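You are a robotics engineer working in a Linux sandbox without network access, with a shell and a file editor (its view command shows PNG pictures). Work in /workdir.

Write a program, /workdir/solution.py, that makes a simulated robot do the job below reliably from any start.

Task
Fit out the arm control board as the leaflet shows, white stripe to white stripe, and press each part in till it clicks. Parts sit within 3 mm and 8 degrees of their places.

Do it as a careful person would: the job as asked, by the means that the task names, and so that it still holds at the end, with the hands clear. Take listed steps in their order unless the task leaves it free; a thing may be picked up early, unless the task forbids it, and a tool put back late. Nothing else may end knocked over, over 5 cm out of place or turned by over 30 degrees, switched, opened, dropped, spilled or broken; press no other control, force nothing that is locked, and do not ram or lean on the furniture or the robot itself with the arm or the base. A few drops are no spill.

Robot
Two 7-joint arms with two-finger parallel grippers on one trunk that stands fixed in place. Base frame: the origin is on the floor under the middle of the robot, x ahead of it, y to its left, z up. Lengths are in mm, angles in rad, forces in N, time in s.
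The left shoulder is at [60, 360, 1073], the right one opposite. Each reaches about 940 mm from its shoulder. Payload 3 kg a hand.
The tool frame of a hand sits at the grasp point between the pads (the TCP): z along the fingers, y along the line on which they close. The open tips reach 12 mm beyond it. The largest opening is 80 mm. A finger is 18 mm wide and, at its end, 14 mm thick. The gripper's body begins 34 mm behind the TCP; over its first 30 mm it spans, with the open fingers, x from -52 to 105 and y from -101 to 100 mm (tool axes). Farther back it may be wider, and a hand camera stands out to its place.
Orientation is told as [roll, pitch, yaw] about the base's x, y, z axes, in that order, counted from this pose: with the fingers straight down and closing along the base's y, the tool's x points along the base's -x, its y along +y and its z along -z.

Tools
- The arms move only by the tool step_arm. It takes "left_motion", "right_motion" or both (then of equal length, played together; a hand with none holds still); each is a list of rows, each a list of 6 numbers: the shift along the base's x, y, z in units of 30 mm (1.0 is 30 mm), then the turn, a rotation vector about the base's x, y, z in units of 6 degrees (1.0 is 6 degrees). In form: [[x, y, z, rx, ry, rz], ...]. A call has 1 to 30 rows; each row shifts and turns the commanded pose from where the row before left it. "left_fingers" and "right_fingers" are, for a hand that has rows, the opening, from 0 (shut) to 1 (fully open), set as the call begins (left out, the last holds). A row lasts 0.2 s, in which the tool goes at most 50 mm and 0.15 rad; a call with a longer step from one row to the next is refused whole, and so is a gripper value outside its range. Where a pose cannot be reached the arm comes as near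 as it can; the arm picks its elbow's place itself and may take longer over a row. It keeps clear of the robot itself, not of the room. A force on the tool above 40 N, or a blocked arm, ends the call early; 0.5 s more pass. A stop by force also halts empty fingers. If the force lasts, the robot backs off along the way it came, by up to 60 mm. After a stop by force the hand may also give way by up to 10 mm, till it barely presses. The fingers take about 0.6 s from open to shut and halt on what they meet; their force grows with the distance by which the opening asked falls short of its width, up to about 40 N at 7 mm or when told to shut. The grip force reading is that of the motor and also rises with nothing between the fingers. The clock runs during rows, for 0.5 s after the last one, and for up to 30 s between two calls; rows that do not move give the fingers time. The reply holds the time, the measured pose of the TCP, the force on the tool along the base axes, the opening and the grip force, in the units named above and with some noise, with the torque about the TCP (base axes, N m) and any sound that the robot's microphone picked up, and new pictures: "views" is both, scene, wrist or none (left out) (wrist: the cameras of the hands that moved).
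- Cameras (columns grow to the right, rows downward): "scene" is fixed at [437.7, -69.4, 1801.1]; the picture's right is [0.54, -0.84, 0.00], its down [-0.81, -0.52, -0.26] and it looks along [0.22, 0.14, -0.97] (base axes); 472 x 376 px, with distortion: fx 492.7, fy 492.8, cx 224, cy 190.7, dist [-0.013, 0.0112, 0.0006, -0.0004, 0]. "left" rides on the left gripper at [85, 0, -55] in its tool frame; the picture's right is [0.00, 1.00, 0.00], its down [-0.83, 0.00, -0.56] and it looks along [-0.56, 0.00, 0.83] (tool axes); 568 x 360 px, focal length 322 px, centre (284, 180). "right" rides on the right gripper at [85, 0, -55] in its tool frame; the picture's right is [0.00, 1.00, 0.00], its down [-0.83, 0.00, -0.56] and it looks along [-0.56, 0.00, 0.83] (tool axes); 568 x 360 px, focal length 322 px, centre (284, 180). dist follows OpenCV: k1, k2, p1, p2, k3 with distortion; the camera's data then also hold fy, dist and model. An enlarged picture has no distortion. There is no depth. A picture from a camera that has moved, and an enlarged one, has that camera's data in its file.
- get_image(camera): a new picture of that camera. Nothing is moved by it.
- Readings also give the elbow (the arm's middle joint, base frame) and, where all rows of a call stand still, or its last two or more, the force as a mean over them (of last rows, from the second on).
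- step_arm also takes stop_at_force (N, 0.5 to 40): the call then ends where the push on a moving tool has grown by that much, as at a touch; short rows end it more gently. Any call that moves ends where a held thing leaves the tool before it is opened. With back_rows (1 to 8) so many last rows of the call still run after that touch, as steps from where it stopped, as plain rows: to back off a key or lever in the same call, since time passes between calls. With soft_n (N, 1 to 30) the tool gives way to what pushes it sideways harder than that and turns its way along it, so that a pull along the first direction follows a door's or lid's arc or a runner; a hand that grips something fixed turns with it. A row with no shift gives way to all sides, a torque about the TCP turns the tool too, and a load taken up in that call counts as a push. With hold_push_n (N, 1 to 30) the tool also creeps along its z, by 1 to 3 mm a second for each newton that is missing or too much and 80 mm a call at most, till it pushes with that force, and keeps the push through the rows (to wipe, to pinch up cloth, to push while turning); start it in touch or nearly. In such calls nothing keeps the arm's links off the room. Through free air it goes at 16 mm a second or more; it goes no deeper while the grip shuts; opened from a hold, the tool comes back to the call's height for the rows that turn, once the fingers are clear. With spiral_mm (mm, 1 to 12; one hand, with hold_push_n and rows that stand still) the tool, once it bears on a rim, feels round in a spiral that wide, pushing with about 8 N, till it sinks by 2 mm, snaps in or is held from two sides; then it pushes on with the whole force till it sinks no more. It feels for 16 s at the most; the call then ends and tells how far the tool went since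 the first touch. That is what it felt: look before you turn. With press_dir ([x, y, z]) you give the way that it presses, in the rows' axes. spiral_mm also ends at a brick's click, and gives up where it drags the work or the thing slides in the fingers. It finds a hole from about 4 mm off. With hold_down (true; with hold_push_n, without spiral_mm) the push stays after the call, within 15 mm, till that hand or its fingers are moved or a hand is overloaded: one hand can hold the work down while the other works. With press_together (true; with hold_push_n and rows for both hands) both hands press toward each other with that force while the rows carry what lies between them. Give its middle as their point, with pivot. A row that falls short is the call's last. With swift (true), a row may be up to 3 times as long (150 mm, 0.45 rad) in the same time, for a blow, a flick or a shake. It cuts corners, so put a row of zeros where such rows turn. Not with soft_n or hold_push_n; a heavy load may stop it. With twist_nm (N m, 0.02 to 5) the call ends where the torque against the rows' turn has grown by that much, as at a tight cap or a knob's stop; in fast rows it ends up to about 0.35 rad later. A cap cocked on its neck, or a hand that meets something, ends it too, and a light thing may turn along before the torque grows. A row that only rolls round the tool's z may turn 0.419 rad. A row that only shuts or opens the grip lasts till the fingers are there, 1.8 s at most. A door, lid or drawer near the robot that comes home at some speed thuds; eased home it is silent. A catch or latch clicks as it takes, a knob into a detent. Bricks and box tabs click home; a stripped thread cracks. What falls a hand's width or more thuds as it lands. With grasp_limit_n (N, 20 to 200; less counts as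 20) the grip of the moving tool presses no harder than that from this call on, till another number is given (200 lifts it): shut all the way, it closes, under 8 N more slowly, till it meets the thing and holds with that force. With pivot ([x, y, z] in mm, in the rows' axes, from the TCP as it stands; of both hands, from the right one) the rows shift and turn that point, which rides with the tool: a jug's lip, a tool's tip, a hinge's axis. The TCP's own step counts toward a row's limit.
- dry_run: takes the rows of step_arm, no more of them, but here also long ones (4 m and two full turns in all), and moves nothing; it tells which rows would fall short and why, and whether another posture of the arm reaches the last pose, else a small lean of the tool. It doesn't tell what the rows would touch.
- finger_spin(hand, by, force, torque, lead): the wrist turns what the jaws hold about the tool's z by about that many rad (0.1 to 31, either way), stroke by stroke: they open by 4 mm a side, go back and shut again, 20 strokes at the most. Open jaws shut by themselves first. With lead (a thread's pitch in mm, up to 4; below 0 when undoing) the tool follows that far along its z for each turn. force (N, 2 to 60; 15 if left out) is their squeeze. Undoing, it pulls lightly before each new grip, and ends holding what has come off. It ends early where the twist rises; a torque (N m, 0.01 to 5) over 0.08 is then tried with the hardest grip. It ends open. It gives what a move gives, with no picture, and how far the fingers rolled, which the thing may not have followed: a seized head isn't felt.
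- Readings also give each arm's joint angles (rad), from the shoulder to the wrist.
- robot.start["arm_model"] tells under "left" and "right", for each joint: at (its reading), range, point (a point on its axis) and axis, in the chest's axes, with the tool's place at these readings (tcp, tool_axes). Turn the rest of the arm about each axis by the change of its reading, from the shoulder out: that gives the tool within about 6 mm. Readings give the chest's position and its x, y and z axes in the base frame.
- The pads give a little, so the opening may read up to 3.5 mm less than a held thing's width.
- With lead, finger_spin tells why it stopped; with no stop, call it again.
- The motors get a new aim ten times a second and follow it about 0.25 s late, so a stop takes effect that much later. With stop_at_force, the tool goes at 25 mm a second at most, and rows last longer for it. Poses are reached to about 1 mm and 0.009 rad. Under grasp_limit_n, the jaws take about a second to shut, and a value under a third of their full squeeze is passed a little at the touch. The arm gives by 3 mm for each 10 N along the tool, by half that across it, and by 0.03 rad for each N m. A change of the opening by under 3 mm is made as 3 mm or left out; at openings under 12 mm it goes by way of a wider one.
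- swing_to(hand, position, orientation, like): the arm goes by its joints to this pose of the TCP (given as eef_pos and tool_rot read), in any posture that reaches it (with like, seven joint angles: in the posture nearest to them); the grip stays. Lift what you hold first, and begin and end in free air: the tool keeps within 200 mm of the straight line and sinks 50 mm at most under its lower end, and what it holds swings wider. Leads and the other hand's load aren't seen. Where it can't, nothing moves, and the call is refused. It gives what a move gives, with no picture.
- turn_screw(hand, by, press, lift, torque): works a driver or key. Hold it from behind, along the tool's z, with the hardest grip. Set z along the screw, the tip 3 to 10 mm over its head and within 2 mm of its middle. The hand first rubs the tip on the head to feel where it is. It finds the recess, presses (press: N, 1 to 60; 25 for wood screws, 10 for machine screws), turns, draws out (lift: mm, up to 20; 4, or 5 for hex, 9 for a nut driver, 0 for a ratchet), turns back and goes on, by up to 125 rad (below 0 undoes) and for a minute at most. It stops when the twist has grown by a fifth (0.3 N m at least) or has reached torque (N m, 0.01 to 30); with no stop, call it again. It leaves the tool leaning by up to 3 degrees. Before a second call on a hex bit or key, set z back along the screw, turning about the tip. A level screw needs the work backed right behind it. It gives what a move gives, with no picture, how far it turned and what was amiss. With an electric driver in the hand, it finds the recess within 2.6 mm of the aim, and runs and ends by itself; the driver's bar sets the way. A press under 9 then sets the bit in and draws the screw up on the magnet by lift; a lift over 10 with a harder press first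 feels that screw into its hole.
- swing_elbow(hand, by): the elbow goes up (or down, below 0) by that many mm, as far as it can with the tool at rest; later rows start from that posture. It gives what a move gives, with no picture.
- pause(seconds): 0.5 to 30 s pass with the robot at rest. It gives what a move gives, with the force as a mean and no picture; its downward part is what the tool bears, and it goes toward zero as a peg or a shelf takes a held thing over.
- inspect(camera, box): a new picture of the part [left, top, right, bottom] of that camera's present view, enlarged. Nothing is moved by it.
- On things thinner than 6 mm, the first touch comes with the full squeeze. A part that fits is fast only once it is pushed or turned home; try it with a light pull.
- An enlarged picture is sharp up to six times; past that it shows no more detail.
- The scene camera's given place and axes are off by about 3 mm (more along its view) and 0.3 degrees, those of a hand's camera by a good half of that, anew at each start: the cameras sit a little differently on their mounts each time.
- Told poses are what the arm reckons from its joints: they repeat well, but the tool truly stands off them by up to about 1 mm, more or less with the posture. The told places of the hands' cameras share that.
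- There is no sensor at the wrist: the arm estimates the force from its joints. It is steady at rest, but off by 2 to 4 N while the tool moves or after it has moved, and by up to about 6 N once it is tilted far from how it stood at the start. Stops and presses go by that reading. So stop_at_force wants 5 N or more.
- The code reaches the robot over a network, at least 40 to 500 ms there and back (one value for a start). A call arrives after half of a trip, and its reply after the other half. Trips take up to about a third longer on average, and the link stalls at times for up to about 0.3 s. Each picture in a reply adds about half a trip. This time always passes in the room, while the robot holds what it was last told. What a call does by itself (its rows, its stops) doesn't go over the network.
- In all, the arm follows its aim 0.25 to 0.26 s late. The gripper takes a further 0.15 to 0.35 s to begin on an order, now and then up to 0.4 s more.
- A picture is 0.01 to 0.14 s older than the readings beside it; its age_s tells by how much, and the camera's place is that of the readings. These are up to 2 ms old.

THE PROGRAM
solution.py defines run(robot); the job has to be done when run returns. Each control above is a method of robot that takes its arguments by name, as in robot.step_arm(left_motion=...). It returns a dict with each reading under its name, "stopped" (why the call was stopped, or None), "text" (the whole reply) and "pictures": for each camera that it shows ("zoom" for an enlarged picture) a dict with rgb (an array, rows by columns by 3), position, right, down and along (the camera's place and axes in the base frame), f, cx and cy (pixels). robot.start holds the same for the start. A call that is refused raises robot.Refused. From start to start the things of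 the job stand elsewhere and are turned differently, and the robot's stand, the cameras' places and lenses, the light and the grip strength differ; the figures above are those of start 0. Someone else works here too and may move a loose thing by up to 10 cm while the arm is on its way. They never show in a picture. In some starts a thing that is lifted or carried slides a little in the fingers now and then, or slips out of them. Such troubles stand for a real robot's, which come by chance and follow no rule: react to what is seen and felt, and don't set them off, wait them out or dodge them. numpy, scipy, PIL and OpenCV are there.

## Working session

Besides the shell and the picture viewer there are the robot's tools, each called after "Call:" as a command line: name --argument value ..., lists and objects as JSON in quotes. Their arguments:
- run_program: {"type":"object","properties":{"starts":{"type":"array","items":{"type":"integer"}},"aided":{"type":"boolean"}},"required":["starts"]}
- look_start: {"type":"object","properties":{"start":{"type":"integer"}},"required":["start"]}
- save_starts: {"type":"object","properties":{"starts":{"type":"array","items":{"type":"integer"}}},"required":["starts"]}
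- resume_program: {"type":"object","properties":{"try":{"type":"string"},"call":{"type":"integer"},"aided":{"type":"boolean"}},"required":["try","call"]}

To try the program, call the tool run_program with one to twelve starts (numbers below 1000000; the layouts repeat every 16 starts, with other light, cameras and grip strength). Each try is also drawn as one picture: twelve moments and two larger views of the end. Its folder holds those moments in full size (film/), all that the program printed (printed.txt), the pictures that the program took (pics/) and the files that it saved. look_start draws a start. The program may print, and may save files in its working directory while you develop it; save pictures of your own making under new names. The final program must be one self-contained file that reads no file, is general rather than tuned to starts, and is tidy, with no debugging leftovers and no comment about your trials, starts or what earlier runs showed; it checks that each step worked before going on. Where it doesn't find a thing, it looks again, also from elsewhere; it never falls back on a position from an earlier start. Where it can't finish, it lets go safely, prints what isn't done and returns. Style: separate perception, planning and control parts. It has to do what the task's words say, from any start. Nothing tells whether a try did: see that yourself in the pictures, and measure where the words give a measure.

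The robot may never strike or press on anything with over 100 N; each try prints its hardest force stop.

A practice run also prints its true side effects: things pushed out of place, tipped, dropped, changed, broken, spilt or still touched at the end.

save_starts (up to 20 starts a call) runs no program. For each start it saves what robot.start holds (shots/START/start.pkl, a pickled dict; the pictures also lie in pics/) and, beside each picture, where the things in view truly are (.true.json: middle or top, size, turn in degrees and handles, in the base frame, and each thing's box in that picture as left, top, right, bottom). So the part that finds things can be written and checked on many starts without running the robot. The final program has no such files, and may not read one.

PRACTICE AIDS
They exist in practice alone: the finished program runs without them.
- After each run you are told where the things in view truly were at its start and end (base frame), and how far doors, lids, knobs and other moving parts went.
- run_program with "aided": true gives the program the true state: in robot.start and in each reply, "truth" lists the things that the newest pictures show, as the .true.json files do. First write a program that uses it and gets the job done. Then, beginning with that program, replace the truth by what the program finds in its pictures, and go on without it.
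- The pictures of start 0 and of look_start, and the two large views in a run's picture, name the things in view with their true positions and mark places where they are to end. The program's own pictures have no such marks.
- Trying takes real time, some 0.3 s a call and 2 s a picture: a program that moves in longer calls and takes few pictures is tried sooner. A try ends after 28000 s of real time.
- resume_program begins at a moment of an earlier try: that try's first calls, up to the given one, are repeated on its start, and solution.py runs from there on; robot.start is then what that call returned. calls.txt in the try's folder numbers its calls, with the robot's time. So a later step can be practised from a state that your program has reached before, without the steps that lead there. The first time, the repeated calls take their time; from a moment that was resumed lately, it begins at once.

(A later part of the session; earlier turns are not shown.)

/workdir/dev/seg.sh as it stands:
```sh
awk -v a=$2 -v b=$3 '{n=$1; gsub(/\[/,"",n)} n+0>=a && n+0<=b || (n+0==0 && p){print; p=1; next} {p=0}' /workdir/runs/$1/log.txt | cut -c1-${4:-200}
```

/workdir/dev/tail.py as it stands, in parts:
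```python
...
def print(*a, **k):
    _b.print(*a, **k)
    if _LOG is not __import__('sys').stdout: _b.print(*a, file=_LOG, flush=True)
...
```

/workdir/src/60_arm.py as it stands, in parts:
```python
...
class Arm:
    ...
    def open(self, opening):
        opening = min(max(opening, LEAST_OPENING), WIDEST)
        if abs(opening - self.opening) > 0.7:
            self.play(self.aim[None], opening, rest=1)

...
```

```bash
cd /workdir; grep -h -B3 -A1 "did not close" runs/024*/log.txt | cut -c1-200; grep -h "^\[.*closed" runs/02[234]*/log.txt | wc -l
```

```text
[230 325s] short left 1.69 0.24 [ 0.2  0.6  0.3  2.3 -0.5  0.3  0.9] [477.   66.1 754.5]
[230 325s] closed 25.70 width 22.00 [-1.3 -0.7  1.3]
[238 333s] inspect 2 motor plug [485.2  65.3 748.6] sc 4019 sup 0.77 like 0.84 riv 0.81  | true motor pl [-0.8  0.3  1.6] tilt 90/90
motor plug at (54, 38) on the board: the fingers did not close on the part
[238 336s] PICK left motor plug [485.2  65.3 748.6] cost 2.63  area 21.57 lean 15.48
--
[738 1165s] short left 2.11 0.64 [ 0.6  0.5 -0.   2.3  0.1  0.3 -0.8] [501.6  77.2 769.9]
[738 1165s] closed 0.00 width 19.00 [-2.1  0.8  1. ]
[746 1173s] inspect 2 relay [504.7  73.6 750.5] sc 3108 sup 0.73 like 0.87 riv 0.86  | true plug-in  [ 0.7 -1.4  0.5] tilt 90/90
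relay at (-44, -52) on the board: the fingers did not close on the part
[746 1182s] PICK right relay [504.7  73.6 750.5] cost 4.23  area 8.64 lean 0.38
--
[757 1194s] approach left 0.68 [-1.4  0.1 -0.9] [0.  0.5 1.  1.5 2. ]
[758 1195s] closed 0.00 width 19.00 [-1.4  0.4 -0.7]
[766 1201s] inspect 2 relay [503.1  75.2 750. ] sc 3427 sup 0.78 like 0.96 riv 0.88  | true plug-in  [-0.9  0.2  0. ] tilt 90/90
relay at (-44, -52) on the board: the fingers did not close on the part
[766 1214s] PICK left relay [503.1  75.2 750. ] cost 1.96 aside area 30.00 lean 0.00
--
[265 457s] approach left 0.34 [-0.6  1.8  0. ] [0.2 0.7 1.2 1.6 2.1]
[266 458s] closed 0.00 width 22.00 [-0.4  1.4  0.5]
[274 468s] inspect 2 motor plug [ 697.8 -175.8  748.5] sc 4176 sup 0.78 like 0.90 riv 0.76  | true motor pl [-0.2  0.2  1.5] tilt 90/90
motor plug at (54, -2) on the board: the fingers did not close on the part
[274 470s] PICK right motor plug [ 697.8 -175.8  748.5] cost 4.54  area 14.57 lean 0.30
--
[840 1237s]   >> stopped in row 13 (left hand): the force on the tool changed by as much as was asked | 
[840 1237s] short left 6.27 0.36 [ 0.2  0.4  0.4  2.2  0.8  0.7 -1.4] [494.3 -18.5 894.8]
[840 1237s] take left 6.97 closed 20.80 width 14.00 [-1.4 -0.2  1.4] [-0.9  2.  -2.4]
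purple stepper driver at (14, -42) on the board: the other hand did not close on the part
[841 1240s] PASS right 1.80 [485.1 -34.6 872.7]
--
[853 1261s]   >> stopped in row 9 (left hand): the force on the tool changed by as much as was asked | 
[853 1261s] short left 10.57 0.30 [ 0.1  0.4  0.5  2.1  1.   0.8 -1.3] [498.7 -16.3 892.6]
[853 1261s] take left 9.89 closed 20.80 width 14.00 [-2.2 -0.8  2.3] [ 0.   2.  -0.9]
purple stepper driver at (14, -42) on the board: the other hand did not close on the part
[854 1264s] PASS right 2.15 [485.1 -34.6 872.7]
--
[869 1286s]   >> stopped in row 9 (left hand): the force on the tool changed by as much as was asked | 
[869 1286s] short left 10.12 0.20 [ 0.2  0.4  0.5  2.2  0.8  0.6 -1.4] [491.2 -13.7 892.6]
[869 1286s] take left 9.27 closed 20.80 width 14.00 [-2.3  0.4  3.1] [ 0.   3.3 -0.8]
purple stepper driver at (14, -42) on the board: the other hand did not close on the part
[870 1287s] PUT DOWN right
--
[751 1141s] approach left 3.11 [-2.6 -0.3  5.6] [0.3 0.7 1.1 1.5 2. ]
[751 1141s] closed 24.10 width 19.00 [-2.6 -0.3  5.6]
[758 1149s] inspect 2 relay [574.2 -96.3 754.5] sc 3484 sup 0.72 like 0.89 riv 0.92  | true plug-in  [ 0.2 -0.3  0.5] tilt 60/60
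relay at (-44, -52) on the board: the fingers did not close on the part
[758 1166s] PICK right relay [574.2 -96.3 754.5] cost 5.51  area 11.68 lean 23.48
--
[822 1249s] closed 0.00 width 22.18 [-3.3 -0.8  0.1]
[830 1258s] inspect 2 10 A fuse [532.  -92.3 750.1] sc 1509 sup 0.40 like 0.75 riv 0.46  | true blade fu [-0.   5.7  6.1] tilt 127/90
[833 1262s] inspect 3 10 A fuse [532.  -98.  745.1] sc 3459 sup 0.75 like 0.83 riv 0.76  | true blade fu [-0.  -0.   1.1] tilt 90/90
10 A fuse at (20, -84) on the board: the fingers did not close on the part
[833 1265s] PICK right 10 A fuse [532.  -98.  745.1] cost 2.22 aside area 30.00 lean 0.00
372
```

```bash
cd /workdir; ls runs/024_start43/dbg | sed -n 20,45p; ls runs/024_start43; sed -n 225,233p runs/024_start43/calls.txt | cut -c1-260; python - <<'E'
import cv2,numpy as np
a=cv2.imread('runs/024_start43/dbg/0226_confirm.jpg');b=cv2.imread('runs/024_start43/dbg/0238_inspect.jpg');c=cv2.imread('runs/024_start45/dbg/0734_confirm.jpg');d=cv2.imread('runs/024_start45/dbg/0746_inspect.jpg')
print(a.shape,b.shape)
cv2.imwrite('tmp/a.png',np.vstack([np.hstack([a,b]),np.hstack([c,d])]))
E
```

```text
0198_examine.jpg
0206_examine.jpg
0219_seated.jpg
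0226_confirm.jpg
0238_inspect.jpg
0241_confirm.jpg
0250_examine.jpg
0257_examine.jpg
0271_examine.jpg
0276_examine.jpg
0289_seated.jpg
0296_confirm.jpg
0304_examine.jpg
0312_examine.jpg
0329_examine.jpg
0337_examine.jpg
0348_seated.jpg
0352_confirm.jpg
0361_examine.jpg
0372_inspect.jpg
0379_confirm.jpg
0386_examine.jpg
0394_examine.jpg
0411_examine.jpg
0419_examine.jpg
0432_seated.jpg
calls.txt
ck
dbg
film
film.png
log.txt
pics
printed.txt
solution.py
225 285.8 s step_arm
226 285.9 s inspect
227 287.1 s step_arm
228 288.1 s step_arm
229 291.9 s step_arm
230 293.0 s step_arm
231 294.7 s step_arm
232 296.3 s step_arm
233 296.5 s dry_run
(360, 568, 3) (360, 1136, 3)
```

View /workdir/tmp/a.png

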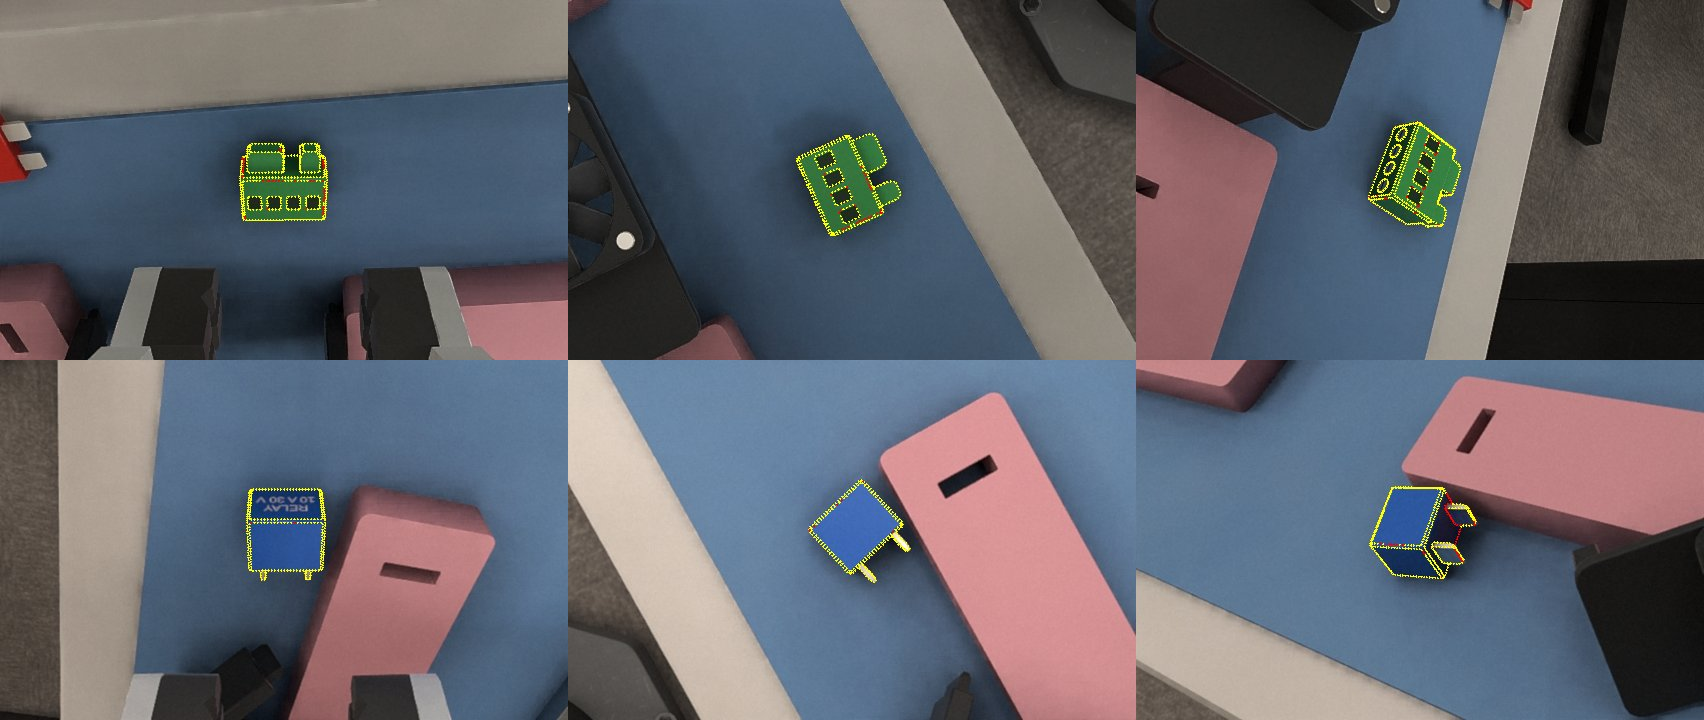

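```bash
cd /workdir; cat > dev/pickstats.py <<'E'
import re,glob,sys,collections
rows=[]
for d in sorted(sum((glob.glob('/workdir/runs/'+p+'*') for p in sys.argv[1:]),[])):
    try: L=open(d+'/log.txt').read().splitlines()
    except: continue
    cur=None
    for i,l in enumerate(L):
        m=re.search(r'\[(\d+) .*PICK (\w+) (.*?) \[.*cost (\S+) (aside)? *area (\S+) lean (\S+)',l)
        if m: cur=dict(run=d.split('/')[-1],n=int(m[1]),kind=m[3],cost=float(m[4]),aside=bool(m[5]),area=float(m[6]),lean=float(m[7]),f40=False)
        if cur and '40 N' in l: cur['f40']=True
        m=re.search(r'\] closed (\S+) width (\S+)',l)
        if m and cur:
            cur['closed'],cur['width']=float(m[1]),float(m[2]); nxt=L[i+1]
            cur['ok']='examine' in nxt or any('examine' in x for x in L[i+1:i+4]) and not any('did not close' in x for x in L[i+1:i+4])
            rows.append(cur); cur=None
for lo,hi in ((0,10),(10,13),(13,16),(16,20),(20,29.99),(29.99,30.01),(30.01,50),(50,999)):
    R=[r for r in rows if lo<=r['area']<hi]; print(lo,hi,len(R),'fail',[(r['run'],r['n'],r['kind'][:6],r['area'],r['closed'],r['width'],r['f40']) for r in R if not r['ok']])
print([ (r['run'][-7:],r['n'],r['kind'][:6],r['width'],r['closed']) for r in rows if r['area']==30])
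E
ls runs | head -100 | tr '\n' ' '; python dev/pickstats.py 01 02
```

```text
016_start0 017_start0 017_start3 018_start17 018_start18 018_start20 018_start21 018_start22 018_start23 018_start24 018_start30 019_start20 020_start25 020_start26 020_start27 020_start28 020_start29 020_start31 020_start34 020_start36 020_start39 020_start40 021_start26 022_start0 022_start1 022_start2 022_start3 022_start4 022_start5 023_start10 023_start3 024_start41 024_start42 024_start43 024_start44 024_start45 024_start46 024_start47 024_start48 024_start49 024_start51 024_start53 024_start54 0 10 12 fail [('024_start45', 730, 'relay', 8.64, 0.0, 19.0, True), ('024_start45', 746, 'relay', 8.64, 0.0, 19.0, False)]
10 13 18 fail [('024_start51', 742, 'relay', 11.68, 24.1, 19.0, False)]
13 16 30 fail [('024_start46', 255, 'motor ', 14.57, 0.0, 22.0, False)]
16 20 84 fail []
20 29.99 89 fail [('020_start36', 415, 'red st', 22.76, 17.8, 14.0, False)]
29.99 30.01 61 fail [('024_start51', 815, '10 A f', 30.0, 0.0, 22.18, False)]
30.01 50 166 fail [('024_start43', 219, 'motor ', 34.33, 25.7, 22.0, True)]
50 999 72 fail []
[('start17', 718, '15 A f', 19.61, 17.9), ('start18', 267, 'motor ', 22.62, 20.5), ('start18', 325, 'motor ', 27.9, 26.8), ('start21', 474, 'purple', 23.76, 21.3), ('start21', 845, 'arming', 31.44, 29.3), ('start22', 906, 'arming', 31.29, 29.9), ('start23', 191, 'motor ', 21.54, 20.0), ('start23', 255, 'motor ', 22.57, 20.0), ('start24', 305, 'motor ', 28.19, 27.4), ('start30', 200, 'motor ', 21.22, 20.0), ('start30', 267, 'motor ', 28.18, 27.4), ('start30', 424, 'red st', 23.04, 20.7), ('start25', 278, 'motor ', 28.23, 27.2), ('start25', 490, 'purple', 29.47, 21.4), ('start25', 829, '15 A f', 19.51, 17.7), ('start26', 451, 'purple', 29.73, 27.8), ('start26', 723, '15 A f',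 19.45, 12.3), ('start26', 850, 'arming', 26.94, 23.7), ('start27', 250, 'motor ', 28.12, 27.3), ('start28', 229, 'motor ', 21.4, 20.3), ('start28', 802, 'arming', 31.46, 29.9), ('start29', 433, 'purple', 25.62, 21.4), ('start29', 666, 'relay', 26.78, 25.7), ('start31', 210, 'motor ', 21.34, 20.0), ('start31', 276, 'motor ', 28.22, 27.3), ('start31', 664, 'relay', 22.48, 21.3), ('start34', 852, 'arming', 30.34, 28.5), ('start36', 822, 'arming', 31.64, 29.7), ('start39', 229, 'motor ', 21.49, 20.3), ('start39', 297, 'motor ', 22.54, 20.0), ('start40', 269, 'motor ', 28.14, 27.0), ('start40', 702, 'relay', 22.78, 21.3), ('start40', 773, '10 A f', 24.95, 21.3), ('start40', 838, '15 A f', 21.01, 17.7), ('start41', 343, 'motor ', 28.21, 27.2), ('start41', 584, 'purple', 29.41, 26.8), ('start41', 986, '15 A f', 19.52, 17.4), ('start42', 582, 'purple', 29.68, 27.8), ('start42', 961, '15 A f', 19.42, 12.2), ('start42', 1077, 'arming', 27.06, 19.4), ('start43', 348, 'motor ', 28.12, 27.4), ('start44', 311, 'motor ', 21.42, 20.1), ('start44', 958, 'arming', 31.45, 29.7), ('start45', 526, 'purple', 25.63, 22.8), ('start45', 766, 'relay', 26.62, 25.8), ('start46', 328, 'motor ', 21.21, 20.3), ('start46', 519, 'red st', 23.0, 19.8), ('start47', 343, 'motor ', 28.2, 27.0), ('start47', 924, 'relay', 22.39, 21.4), ('start48', 335, 'motor ', 28.18, 27.3), ('start48', 518, 'red st', 23.49, 21.4), ('start48', 864, '10 A f', 19.69, 18.0), ('start49', 867, '15 A f', 20.66, 18.0), ('start51', 308, 'motor ', 21.23, 19.9), ('start51', 815, '10 A f', 22.18, 0.0), ('start51', 833, '10 A f', 20.16, 18.2), ('start53', 986, 'arming', 31.75, 29.8), ('start54', 360, 'motor ', 21.41, 20.2), ('start54', 971, 'arming', 31.3, 29.8)]
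```

```bash
cd /workdir; sed -n 150,296p src/35_recognise.py; sh dev/seg.sh 024_start46 516 560 220
```

```text
        return self.kind.boxes.placed(self.pose)

    @property
    def body(self):
        return self.kind.shape, self.pose

    @property
    def plausible(self):
        return self.support > 0.38 and self.likeness > 0.45 and self.score > 100 * len(self.views)

    @property
    def certain(self):
        return self.plausible and self.support > 0.5 and self.rival < 0.93

    def moved(self, frame):
        return replace(self, pose=frame @ self.pose)

    def agrees(self, other, distance=2.0, angle=15.0):
        """Whether another reading gives the same kind and about the same pose."""
        poses = other.pose @ pose(rotation=turn("z", [0] if self.kind.keyed else [0, 180]))
        return (self.kind is other.kind and np.linalg.norm(self.middle - other.middle) < distance
                and min(difference(self.pose, frame)[1] for frame in poses) < angle)


def patches_of(kind, views, point):
    return [Patch.facing(view, point, *((90, 1.2) if kind is FAN else (44, 0.55))) for view in views]


def sinking(shape, frame, ground):
    """How deep a shape at this pose would reach into the ground."""
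    corners = apply(frame, shape.corners)
    lowest = corners[corners[:, 2].argmin()]
    depths = [body.cast(apply(inverse(place), lowest + 40 * UP), -place[2:3, :3])[0][0] for body, place in ground]
    return max(40 - min(depths, default=40), 0)


def measure(kind, guess, patches, **options):
    """Fits a part to the edges in some patches, and scores it by edges and colours."""
    views = [patch.view for patch in patches]
    fitted = fit(kind.shape, guess, views, **options)
    score, area, alike = 6 * (fitted.found - 0.35 * fitted.asked), 0.0, 0.0
    for patch, shift in zip(patches, fitted.shifts):
        cells = patch.covered(kind.shape, shifted(fitted.pose, shift))
        score += patch.odds[cells].sum() * patch.step ** 2
        alike += patch.suits[cells].sum() * patch.step ** 2
        area += len(cells[0]) * patch.step ** 2
    score -= 0.05 * abs(score) * max(sinking(kind.shape, fitted.pose, views[0].ground) - 1, 0)
    kept = [view.among([]) for view in views]
    return Part(kind, fitted.pose, score, fitted.support, alike / max(area, 1), views=kept)


def lookalikes(part, patches):
    """Poses in which a part looks much the same: turned over, or slid along a line of sight or by one pin."""
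    kind, middle = part.kind, part.kind.shape.middle
    turns = [turn("x", 180)] + [turn(axis, 180) for axis in "yz" if kind.keyed]
    if kind is RELAY:
        turns, middle = turns + [turn("z", 90), turn("x", 90), turn("x", -90)], kind.boxes.centre[0]
    elif kind in (MOTOR_PLUG, RED_FUSE, BLUE_FUSE):
        turns += [turn("y", 90), turn("y", -90)]
    poses = [part.pose @ pose(middle - rotation @ middle, rotation) for rotation in turns]
    slides = [3.4 * patch.frame[:3, 2] for patch in patches[:2] if patches[1:]]
    if GOLD in kind.shape.colours:
        slides.append(2.54 * part.pose[:3, 1])
    return poses + [shifted(part.pose, way) for slide in slides for way in pair(slide)]


def best_of(parts):
    return max(parts, key=lambda part: part.score, default=None)


def contest(parts, patches, **options):
    """The best of some readings and of their lookalikes; patches gives the patches for a kind."""
    for _ in range(3):
        best = best_of(parts)
        shown = patches(best.kind)
        parts = parts + [measure(best.kind, guess, shown, **options) for guess in [best.pose] + lookalikes(best, shown)]
        if best_of(parts).score < 1.03 * best.score:
            break
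    best = best_of(parts)
    rivals = [part.score for part in parts if not best.agrees(part, 4.0)]
    return replace(best, rival=max(rivals, default=0) / max(best.score, 1))


def recognise(views, point, kinds, **options):
    """The part of one of these kinds that best explains the views around a point; None if none does."""
    sized = cache(lambda large: patches_of(FAN if large else None, views, point))

    def patches(kind):
        return sized(kind is FAN)

    bounds = {kind: sum(gallery(kind).bound(patch) for patch in patches(kind)) for kind in kinds}
    rough = []
    for kind in sorted(kinds, key=bounds.get, reverse=True):
        if bounds[kind] > max([100] + [0.9 * score for score, _, _ in rough]):
            rough += [(score, kind, guess) for score, guess in guesses(kind, patches(kind))]
    rough = sorted(rough, key=lambda entry: -entry[0])[:8]
    parts = [measure(kind, guess, patches(kind), reaches=(*((8, 3.5) if kind is FAN else (3,)), 1.5, 0.8), **options)
             for score, kind, guess in rough if score > max(0.6 * rough[0][0], 50)]
    return contest(parts, patches, **options) if parts else None


def find_again(expected, views, slack):
    """A part that should be about where it is expected; another reading of it has to be clearly the better one."""
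    kind = expected.kind
    patches = patches_of(kind, views, expected.middle)
    depth = 4 if views[1:] else 0.25
    options = dict(doubt=(4, 4, depth, 10, 10, 10), axes=patches[0].frame[:3, :3], slack=slack)
    part = measure(kind, expected.pose, patches, reaches=(4, 2, 1, 0.6), **options)
    rival = contest([part], lambda _: patches, **options)
    if rival.support < 0.5:
        rival = best_of([rival, recognise(views, expected.middle, [kind], **options) or rival])
    margin = 0.02 if rival.agrees(part, 8.0) else 0.12
    return rival if rival.score > part.score + margin * max(part.score, 1000) else part


def is_gone(part, view):
    """Whether a view shows the bare bench where a part should lie."""
    if not view.shows(part.middle, 20):
        return False
    patch = Patch.facing(view, part.middle, part.kind.shape.radius + 2, 1.0)
    odds = patch.odds[patch.covered(*part.body)]
    return len(odds) > 50 and odds.mean() < -0.7


def strange_spots(view, board, middle, half_size):
    """Points on the bench, with their strengths, where a view shows something that is not known to be there."""
    patch = Patch(view, board @ pose((*middle, MAT_TOP + 11)), half_size, 1.2)
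    local = apply(inverse(board), patch.points)
    on_bench = (local[..., 0] > -258) & (local[..., 0] < 175) & (np.abs(local[..., 1]) < 378)
    strange = (patch.odds[..., BLACK:HOLLOW].max(2) > 1.7) & on_bench
    strange = cv2.morphologyEx(strange.astype(np.uint8), cv2.MORPH_OPEN, np.ones((3, 3)))
    strength = cv2.GaussianBlur(strange.astype(np.float32), (0, 0), 5)
    peaks = (strength >= cv2.dilate(strength, np.ones((13, 13)))) & (strength > 0.1)
    rays, plane = patch.rays[peaks], np.linalg.norm(patch.points[peaks] - view.eye, axis=1)
    depths = np.clip(patch.depth[peaks] + 9 / rays[:, 2], plane - 30, plane + 3)
    return list(zip(strength[peaks], view.eye + rays * depths[:, None]))


def registered(view, board):
    """The view with its camera shifted so that the board is seen where it is known to be."""
    view, screens = view.among([]), view.screens
    view.screens = [body for body in screens if body[0] is not BOARD]
    fitted = fit(BOARD, board, [view], reaches=(2.5, 1.2, 0.7), doubt=(0.01,) * 6, slack=0.8, count=900)
    view.screens = screens
    if fitted.support > 0.3:
        view.camera = shifted(view.camera, -fitted.shifts[0])
    return view
[516 850s]    eased [-0.1  0.2  0.1] [ 0.2 -0.8 -0.1]
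[519 853s] seated 1 purple ste [609.  -77.6 774.3] sc 1790 sup 0.78 like 0.87 riv 0.00 moved [-0.1 -0.3 -0.3] 0deg | true stepper  [-0.  -0.6  0.3] tilt 0/0
[519 857s] PICK left red stepper driver [716.1  49.7 750.2] cost 2.21 aside area 30.00 lean 0.00
[523 861s] confirm 1 red steppe [716.4  50.6 750. ] sc 1596 sup 0.73 like 0.85 riv 0.00 moved [ 0.4  1.  -0.2] 1deg | true stepper  [-0.6  0.6  0. ] tilt 97/97
[529 866s] approach left 0.56 [-2.5 -1.7  0.3] [0.  0.5 1.  1.5 2. ]
[530 869s] closed 19.80 width 23.00 [-1.4 -0.9  0.3]
[532 872s] examine 1 red steppe [720.1  51.8 796.3] sc 768 sup 0.67 like 0.73 riv 0.51 moved [0.5 0.8 0.3] 8deg | true stepper  [0.1 0.8 0.3] tilt 101/101
[532 872s] PUT DOWN left
[543 886s] inspect none at [481.1  87.7 765.8]
[549 892s] spot 1.00 [438.4   4.1 751.7]
[555 899s] inspect none at [438.4   4.1 751.7]
[555 899s] spot 0.98 [454.  -36.9 751.7]
```

```bash
cd /workdir; python dev/brief.py 024_start47 | cut -c1-900; grep -n -B12 -A3 "refused" runs/024_start47/log.txt | cut -c1-200; grep -h "swing" runs/024*/log.txt | awk '{z=$NF; gsub(/\]/,"",z); if (z+0<1005 || z+0>1015) print}' | cut -c1-150
```

```text
== 024_start47
 153:pickL(motor ,2.2) pass1.1 insR 10 17 16 seated
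 211:pickL(motor ,2.2) pass1.1 insR 11 15 16 seated
 266:pickL(motor ,1.8,aside) <272 conf sup0.01 like0.00 d0.1 0deg> 284:pickL(motor ,2.2) pass1.0 insR <316 exam sup0.68 like0.86 d3.4 1deg> insR 9 13 16 seated
 343:pickL(motor ,1.9,aside) down 369:pickL(motor ,3.1) pass1.1 insR <406 exam sup0.66 like0.85 d2.8 1deg> insR 12 17 19 seated
 436:pickL(purple,3.1) pass1.3 insR <471 exam sup0.46 like0.72 d1.3 10deg> insR <481 exam sup0.62 like0.76 d2.7 10deg> insR 8 14 19 27 32 34 !! purple stepper driver at (14, 78) on the board: the part did not click
 insR <515 exam sup0.65 like0.78 d2.5 15deg> insR 5 14 22 27 seated
 543:pickL(purple,3.4) pass1.3 insR 4 11 20 28 seated
 604:pickR(red st,3.4) <609 conf sup0.47 like0.54 d1.2 10deg> 615:pickL(red st,3.2) pass1.3 insR !! red stepper driver at (14, -2) on the board: a move was refused: it found no way there; nothing moved
 insR 2 11 17 seated
 702:pickL(purple,4.0) pass2.2 <724 exam sup0.63 like0.73 d2.9 0deg> insR 4 16 22 seated
 759:pickL(proces,1.5) insL 12 19 25 34 !! processor module at (-40, 78) on the board: the part did not click
 insL insL 11 11 seated
 831:pickL(networ,3.2) insL 11 15 19 seated
 871:pickR(relay,2.1) pass0.9 <892 exam sup0.70 like0.77 d2.6 5deg> insL 10 15 20 seated
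 924:pickR(relay,1.8,aside) down 954:pickL(relay,1.8) pass0.9 insR 12 15 seated
 1008:pickL(10 A f,0.8,aside) down 1034:pickL(10 A f,2.6) pass1.5 insR <1071 exam sup0.47 like0.68 d1.5 15deg> insR <1088 exam sup0.55 like0.72 d0.8 8deg> insR <1097 exam sup0.69 like0.79 d1.6 8deg> insR 12 10 seated
 1125:pickR(15 A f,4.4) insR 14 13 seated
 1160:pickL(fan,2.4) insL 6 15 23 30 seated
 1204:pickR(arming,2.5) pass1.4 insL 8 13 17 seated
 !! [1265 2083s] END calltime 1486.04 cpu 249.56 MB 386
226-[636 976s] takes 332 [1.2] [52.7] planned 1.14 58.52
227-[642 983s] take left 0.68 closed 11.80 width 13.00 [ 2.3 -1.8 -0.5] [-1.1  0.5  1.6]
228-[644 986s] INSERT right red stepper driver at (14, -2) on the board
229-[646 989s] swing left [-1.5  0.2  0.9  2.1 -0.2  1.  -0.5] [ 520.4  700.  1011.3]
230-[647 990s] swung [-0.7  0.1  0.1  2.1 -0.   0.9 -0.6] [ 520.4  699.5 1010.1]
231-[654 1007s] examine 2 red steppe [657.1 -19.  811.2] sc 2410 sup 0.62 like 0.66 riv 0.00 moved [-0.5 -0.9 -0.3] 1deg | true stepper  [ 0.1 -1.   1.2] tilt 1/0
232-[654 1007s] hover off [-1.3 -1.2 27.7] 0.78
233-[662 1016s] examine 2 red steppe [658.  -17.7 783. ] sc 2413 sup 0.64 like 0.66 riv 0.00 moved [-0.2  0.3 -0.1] 1deg | true stepper  [-1.  -0.7  1. ] tilt 1/1
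234-[662 1016s] hover off [-0.   0.  -0.5] 0.75
235-[667 1019s]   dry left  row 5: the arm would meet the other arm; short by 30.0 mm and 0.122 rad; another posture of the arm reaches th
236-[668 1020s]   dry left  row 6: the arm would meet the other arm; short by 30.0 mm and 0.122 rad; another posture of the arm reaches th
237-[671 1025s] swing left [-1.9  1.   1.6  2.  -1.   1.4  0. ] [ 519.9  700.8 1010.3]
238:red stepper driver at (14, -2) on the board: a move was refused: it found no way there; nothing moved
239-[671 1025s] INSERT right red stepper driver at (14, -2) on the board
240-[671 1025s] swing left [-1.9  1.   1.6  2.  -1.   1.4  0. ] [ 519.9  700.8 1010.3]
241-[672 1028s] swung [-0.7  0.1  0.1  2.1 -0.   0.9 -0.6] [ 520.4  700.3 1010.6]
[1042 1544s] swing right [ 0.1  0.2 -0.7  2.1  0.1  1.  -0.7] [ 520.2 -699.  1010. ]
[258 392s] swing right [ 0.4  0.3 -1.   2.1  0.3  1.  -0.8] [ 518.3 -699.4 1010. ]
[579 862s] swing left [-1.7  0.3  1.1  2.  -0.3  1.  -0.4] [ 520.6  700.  1010. ]
[795 1176s] swing right [-0.8 -0.8  2.   2.1 -0.7  1.2 -0.6] [ 392.9   70.6 1001.6]
[599 939s] swing right [-0.   0.2 -0.7  2.1  0.1  0.9 -0.7] [ 520.  -699.7 1010. ]
[948 1611s] swing right [ 0.2  0.2 -0.9  2.1  0.2  1.  -0.8] [ 520.7 -699.7 1011. ]
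[213 350s] swing right [ 0.   0.2 -0.7  2.1  0.1  1.  -0.7] [ 520.5 -700.5 1011. ]
[558 818s] swing right [ 0.3  0.2 -0.9  2.1  0.2  1.  -0.8] [ 518.4 -701.1 1009. ]
[168 274s] swing left [ 0.2  0.2 -0.9  2.1  0.2  1.  -0.8] [ 519.4  700.4 1010. ]
[195 317s] swing right [-1.4  0.2  0.8  2.1 -0.2  1.  -0.5] [ 520.4 -699.8 1010. ]
```

```bash
cd /workdir; sh dev/seg.sh 024_start47 455 543 200 | grep -v -E "swing|swung|dry"; echo; sh dev/seg.sh 024_start47 759 831 200 | grep -v -E "swing|swung|dry"
```

```text
[457 698s] examine 2 purple ste [533.3  -8.1 874.4] sc 2243 sup 0.61 like 0.70 riv 0.00 moved [-1.9  0.6 -0.4] 0deg | true stepper  [-0.7 -0.1  1.4] tilt 67/67
[457 698s] takes 262 [1.2] [52.7] planned 1.07 58.52
[461 704s] take left 0.82 closed 11.80 width 13.00 [ 0.7 -2.2 -0.4] [-1.2 -0.1  2.6]
[463 707s] INSERT right purple stepper driver at (14, 78) on the board
[471 726s] examine 2 purple ste [658.4  63.  810.2] sc 1554 sup 0.46 like 0.72 riv 0.77 moved [-0.4  1.1 -0.6] 10deg | true stepper  [0.4 1.  0.2] tilt 9/0
[472 728s] INSERT right purple stepper driver at (14, 78) on the board
[481 746s] examine 2 purple ste [658.3  59.3 811.3] sc 2525 sup 0.62 like 0.76 riv 0.58 moved [-0.2 -2.7  0.3] 10deg | true stepper  [ 0.3 -0.7  1.3] tilt 9/9
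[482 748s] INSERT right purple stepper driver at (14, 78) on the board
[491 762s] examine 2 purple ste [658.8  62.6 810.7] sc 1541 sup 0.48 like 0.66 riv 0.65 moved [ 0.2  0.2 -0.5] 4deg | true stepper  [-0.2 -0.4  0.7] tilt 4/0
[491 762s] hover off [-1.   0.2 27.6] 4.48
[499 773s] examine 2 purple ste [658.5  62.4 783.3] sc 1851 sup 0.54 like 0.70 riv 0.61 moved [-0.3  0.4 -0.5] 1deg | true stepper  [-0.5 -0.6  0.3] tilt 1/5
[499 773s] hover off [-0.2  0.2 -0.2] 0.58
[502 778s]    push [-0.1  0.1  3.7] [-0.1 -3.7  8.4] 11.8
[503 780s]    push [1.2 0.2 1.9] [ 0.6 -2.1 14.2] 11.8
[504 781s]    push [2.1 0.  1.1] [ 1.4 -0.7 19.4] 11.8
[505 782s]    push [2.8 0.  0.6] [-2.5 -3.4 27. ] 11.8
[506 783s]    push [2.8 0.  0.6] [-3.  -2.2 31.7] 11.8
[507 784s]    push [2.8 0.  0.6] [-2.4 -2.2 34.5] 11.8
[508 785s]    eased [2.5 0.1 1.9] [ 0.3 -0.4 -0.7]
purple stepper driver at (14, 78) on the board: the part did not click
[509 788s] INSERT right purple stepper driver at (14, 78) on the board
[515 795s] examine 2 purple ste [656.8  62.4 812.3] sc 2570 sup 0.65 like 0.78 riv 0.00 moved [-1.9  0.1  1.6] 15deg | true stepper  [-0.2 -0.6  0.3] tilt 15/15
[516 796s] INSERT right purple stepper driver at (14, 78) on the board
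[524 811s] examine 2 purple ste [658.5  61.6 810.9] sc 2201 sup 0.64 like 0.75 riv 0.00 moved [ 0.1 -0.4  0.4] 1deg | true stepper  [-0.5 -1.4  0.9] tilt 0/0
[524 811s] hover off [-0.1 -0.6 27.4] 0.80
[529 818s] examine 2 purple ste [658.6  62.  783.5] sc 1944 sup 0.60 like 0.73 riv 0.00 moved [ 0.1 -0.1 -0.2] 0deg | true stepper  [-0.4 -1.   0.5] tilt 1/0
[529 818s] hover off [ 0.3 -0.3 -0. ] 0.73
[536 826s]    push [0.1 0.4 0.8] [ 0.6 -2.2  5.3] 11.8
[537 827s]    push [0.1 0.4 0.7] [-2.8 -3.4 13.8] 11.8
[538 828s]    push [0.3 0.3 0.4] [-3.5 -2.6 21.6] 11.8
[539 829s]   >> None | heard: snap
[539 829s]    push [ 0.1  0.1 -0.3] [-0.2 -1.9 27.2] 11.8
[540 830s]    eased [ 0.1  0.2 -0.3] [5.1 0.7 3.4]
[543 833s] seated 1 purple ste [658.6  62.2 774.7] sc 1398 sup 0.71 like 0.78 riv 0.00 moved [ 0.1 -0.1  0.2] 0deg | true stepper  [-0.4 -0.8  0.7] tilt 0/0
[543 844s] PICK left purple stepper driver [549.2 -36.7 753.7] cost 3.44  area 13.79 lean 15.27

[759 1152s] seated 1 purple ste [658.3 -57.8 774.6] sc 1366 sup 0.70 like 0.71 riv 0.00 moved [ 0.1 -0.   0.1] 0deg | true stepper  [-0.7 -0.8  0.6] tilt 0/0
[759 1156s] PICK left processor module [461.2  71.  749.9] cost 1.49  area 50.15 lean 0.27
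[766 1164s] confirm 1 processor  [460.9  73.1 750.7] sc 3538 sup 0.78 like 0.81 riv 0.00 moved [-0.3  2.1  0.8] 0deg | true processo [-0.1  0.1  0.7] tilt 0/0
[768 1167s] approach left 0.56 [-0.8  0.4  1. ] [0.  0.5 1.  1.5 2. ]
[769 1168s] closed 11.80 width 13.00 [-0.7  0.6  1. ]
[771 1171s] examine 1 processor  [461.5  73.7 797.6] sc 1421 sup 0.73 like 0.83 riv 0.00 moved [ 0.7  0.7 -0.1] 1deg | true processo [-0.5  0.7  1.6] tilt 0/0
[771 1171s] INSERT left processor module at (-40, 78) on the board
[777 1182s] examine 2 processor  [605.2  60.7 807.6] sc 2448 sup 0.64 like 0.75 riv 0.00 moved [ 0.3 -1.1 -0.6] 1deg | true processo [ 0.2 -1.3  0.6] tilt 0/0
[777 1182s] hover off [ 0.7 -1.7 27.1] 0.59
[784 1190s] examine 2 processor  [604.   62.5 780.6] sc 1435 sup 0.62 like 0.83 riv 0.00 moved [-0.4  0.2  0.3] 0deg | true processo [ 0.  -0.5  0.6] tilt 0/0
[784 1190s] hover off [-0.4  0.1  0.1] 0.33
[791 1197s]    push [0.4 0.1 4.6] [-1.2  2.5 11.5] 11.8
[792 1198s]    push [-0.3 -0.   3.4] [-4.6  2.1 19.4] 11.8
[793 1199s]    push [-1.   0.3  1.5] [-5.   1.9 25. ] 11.8
[794 1200s]    push [-1.   0.2  1.2] [-5.6  3.8 33.6] 11.8
[795 1201s]    eased [-0.8  0.2  2.1] [ 0.  -0.1  1.2]
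processor module at (-40, 78) on the board: the part did not click
[796 1203s] INSERT left processor module at (-40, 78) on the board
[802 1211s] examine 2 processor  [604.9  62.3 808.8] sc 2457 sup 0.66 like 0.74 riv 0.00 moved [ 0.5 -0.4  1.1] 6deg | true processo [-0.1 -0.7  0.8] tilt 6/6
[803 1212s] INSERT left processor module at (-40, 78) on the board
[811 1226s] examine 2 processor  [604.3  62.7 807.7] sc 2754 sup 0.67 like 0.75 riv 0.00 moved [-0.   0.1  0. ] 0deg | true processo [-0.7 -1.3  0.7] tilt 0/0
[811 1226s] hover off [-0.3  0.3 27.2] 0.23
[819 1235s] examine 2 processor  [604.3  62.7 780. ] sc 1363 sup 0.62 like 0.79 riv 0.00 moved [-0.1  0.2 -0.1] 0deg | true processo [-0.7 -1.3  1. ] tilt 0/0
[819 1235s] hover off [-0.3  0.3 -0.5] 0.37
[826 1242s]    push [ 0.3 -0.3  4.6] [ 0.1 -0.4 11. ] 11.8
[827 1243s]   >> None | heard: snap
[827 1243s]    push [ 0.2 -0.2 -0.6] [-0.7  0.  11.1] 11.8
[828 1244s]    eased [ 0.2 -0.2 -0.6] [ 0.5 -0.1  1.6]
[831 1247s] seated 1 processor  [604.6  62.4 771.1] sc 1163 sup 0.75 like 0.83 riv 0.00 moved [ 0.1 -0.  -0.4] 0deg | true processo [-0.4 -0.6  0.1] tilt 0/0
[831 1251s] PICK left network module [428.9 -37.1 749.6] cost 3.23  area 22.51 lean 0.31
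```

```bash
cd /workdir; python - <<'E'
import cv2,numpy as np
ims=[cv2.imread(f'runs/024_start47/dbg/{n}_examine.jpg') for n in ('0471','0499','0529')]
cv2.imwrite('tmp/a.png',cv2.resize(np.vstack(ims),None,fx=1.3,fy=1.3))
E
sed -n 100,249p src/30_see.py
```

```text
        self.size = np.array(self.rgb.shape[1::-1])
        self.camera, self.gains, self.screens, self.ground = camera, gains, list(screens), list(ground)
        self.blurred = {}

    @property
    def eye(self):
        return self.camera[:3, 3]

    def among(self, bodies):
        """The same view, with more things known to be there."""
        view = copy.copy(self)
        view.screens, view.blurred = self.screens + list(bodies), {}
        return view

    def project(self, points):
        local = (points - self.eye) @ self.camera[:3, :3]
        return self.centre + self.focal * local[..., :2] / np.maximum(local[..., 2:], 1e-3)

    def shows(self, points, border=2):
        pixels = self.project(points)
        return ((pixels >= border) & (pixels < self.size - border)).all(-1)

    def grain(self, point):
        """Size of a pixel at a point."""
        return (point - self.eye) @ self.camera[:3, 2] / self.focal

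    def sample(self, points, step):
        """Colours at a 2-D array of points that lie about step apart."""
        blur = int(np.clip(np.round(2 * np.log2(step / self.grain(points.reshape(-1, 3)[0]))), 0, 8))
        if blur not in self.blurred:
            self.blurred[blur] = cv2.GaussianBlur(self.rgb * self.gains, (0, 0), 0.5 * 2 ** (blur / 2))
        pixels = self.project(points).astype(np.float32)
        return cv2.remap(self.blurred[blur], pixels, None, cv2.INTER_LINEAR, borderMode=cv2.BORDER_REPLICATE)

    def cast(self, rays, bodies):
        """Distance to the nearest of the bodies along each ray from the camera, and its colour."""
        depth, colour = np.full(len(rays), np.inf), np.full(len(rays), OTHER)
        for shape, frame in bodies:
            found, tint, _ = shape.cast(apply(inverse(frame), self.eye), rays @ frame[:3, :3])
            colour, depth = np.where(found < depth, tint, colour), np.minimum(found, depth)
        return depth, colour


class Scan:
    """Lines across the edges of a shape in one view, with the evidence for the edge at each step along them."""

    STEPS = np.arange(-15, 16)

    def __init__(self, view, shape, frame, reach, count):
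        grain = view.grain(apply(frame, shape.middle))
        self.step = max(reach / 12, 0.6 * grain)
        self.noise = 0.07 + 0.35 * grain
        eye = apply(inverse(frame), view.eye)
        sight = shape.edge_points - eye
        facing = (shape.edge_sides @ sight[:, :, None] < 0).any((1, 2))
        shown = np.flatnonzero(facing & view.shows(apply(frame, shape.edge_points), 4))
        self.index, self.length = shown[:count], shape.spacing * max(len(shown) / count, 1)
        across, colours = self._visible(view, shape, frame, eye, max(0.3, 1.2 * grain))
        self.local = shape.edge_points[self.index]
        self.points, self.across = apply(frame, self.local), across @ frame[:3, :3].T
        self.offsets = self.STEPS[3:-3] * self.step
        self.evidence = self._evidence(view, colours) if len(self.index) else np.zeros((0, len(self.offsets)))

    def _visible(self, view, shape, frame, eye, aside):
        """Keeps the edge points that nothing hides and that part unlike faces; gives the colours on both sides."""
        sight = shape.edge_points[self.index] - eye
        across = np.cross(unit(sight), shape.edge_ways[self.index])
        broadside = np.linalg.norm(across, axis=1) > 0.3
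        across = unit(across)
        rays = unit(np.vstack([sight, sight - aside * across, sight + aside * across]))
        depth, colours, normals = shape.cast(eye, rays)
        screen = view.cast(rays @ frame[:3, :3].T, view.screens)[0].reshape(3, -1)
        distance = np.linalg.norm(sight, axis=1)
        colours, normals = colours.reshape(3, -1)[1:], normals.reshape(3, -1, 3)[1:]
        seen = (depth[:len(sight)] > distance - 0.15) & (screen.min(0) > distance - 0.5)
        parting = (colours[0] != colours[1]) | (((normals[0] * normals[1]).sum(1) < 0.8) & (colours[0] != OTHER))
        keep = broadside & seen & parting
        self.index = self.index[keep]
        return across[keep], colours[:, keep]

    def _evidence(self, view, colours):
        rgb = view.sample(self.points[:, None] + self.STEPS[:, None] * self.step * self.across[:, None], self.step)
        slope = np.linalg.norm(rgb[:, 2:] - rgb[:, :-2], axis=2)
        peak = cv2.dilate(slope, np.ones((1, 5)))[:, 2:-2] + 1e-3
        floor = 1.5 + 2.5 * np.percentile(slope, 35) + 0.04 * rgb[:, 3:-3].max(2)
        edge = (slope[:, 2:-2] / peak) ** 4 * peak ** 3 / (peak ** 3 + floor ** 3)
        shades = shade_of(rgb)
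        for own, other, side in zip(colours, colours[::-1], (shades[:, :-6], shades[:, 6:])):
            suits = colour_table()[side, np.where(own == OTHER, other, own)[:, None]]
            edge *= np.where((own == OTHER)[:, None], 1 - 0.7 * suits, 0.1 + 0.9 * np.sqrt(suits))
        self.weights = np.where(colours[0] == colours[1], 0.4, 1.0)
        return edge

    def match(self, frame, shift, spread):
        """For each line, how far its edge lies from that of the shape at this pose, and the trust in that."""
        points = apply(frame, self.local)
        gap = self.offsets - ((points + shift - self.points) * self.across).sum(1)[:, None]
        belief = self.evidence * np.exp(-0.5 * (gap / spread) ** 2)
        total = belief.sum(1) + 1e-9
        return points, (belief * gap).sum(1) / total, total / (total + 0.25)


@dataclass
class Fit:
    """A fitted pose, the shift of each view, and the lengths of edge that were looked for and found."""
    pose: np.ndarray
    shifts: np.ndarray
    asked: float
    found: float

    @property
    def support(self):
        return self.found / max(self.asked, 15)


def fit(shape, frame, views, reaches=(3.0, 1.4, 0.7), doubt=(8, 8, 8, 25, 25, 25), axes=np.eye(3), slack=0.5,
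        count=500):
    """Moves a shape from a first guess till its edges lie on those in the views.

    The doubt in the guess is given in mm and degrees along some axes; each view may be off by about slack.
    """
    guess, shifts = frame, np.zeros((len(views), 3))
    firmness = np.repeat(np.broadcast_to(slack, len(views)) ** -2.0, 3)
    spin = np.kron(np.eye(2), axes)
    anchor = spin @ np.diag(1 / np.r_[doubt[:3], np.radians(doubt[3:])] ** 2) @ spin.T
    for reach in reaches:
        scans = [Scan(view, shape, shifted(frame, shift), reach, count) for view, shift in zip(views, shifts)]
        for spread in (5.0, 4.0, 3.0, 2.5, 2.0, 1.5, 1.2):
            middle = apply(frame, shape.middle)
            normal = np.diag(np.r_[np.zeros(6), firmness])
            normal[:6, :6] = anchor
            back = np.r_[apply(guess, shape.middle) - middle, rotvec(guess[:3, :3] @ frame[:3, :3].T)]
            pull = np.r_[anchor @ back, -shifts.ravel() * firmness]
            found = asked = 0.0
            for k, scan in enumerate(scans):
                if not len(scan.index):
                    continue
                points, gap, trust = scan.match(frame, shifts[k], spread * scan.step)
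                trust *= scan.weights
                found, asked = found + trust.sum() * scan.length, asked + scan.weights.sum() * scan.length
                rows = np.hstack([scan.across, np.cross(points - middle, scan.across), scan.across])
                weighed = rows.T * trust * 20 / (max(len(gap), 60) * max(scan.noise, scan.step / 2) ** 2)
                slots = np.r_[0:6, 6 + 3 * k:9 + 3 * k]
                normal[np.ix_(slots, slots)] += weighed @ rows
                pull[slots] += weighed @ gap
            move = np.linalg.solve(normal, pull) * (1.5 if spread > 2.2 else 1.0)
            rotation = from_rotvec(move[3:6])
            frame = pose(middle + move[:3] - rotation @ middle, rotation) @ frame
            shifts += move[6:].reshape(-1, 3)
    return Fit(frame, shifts, asked, found)
```

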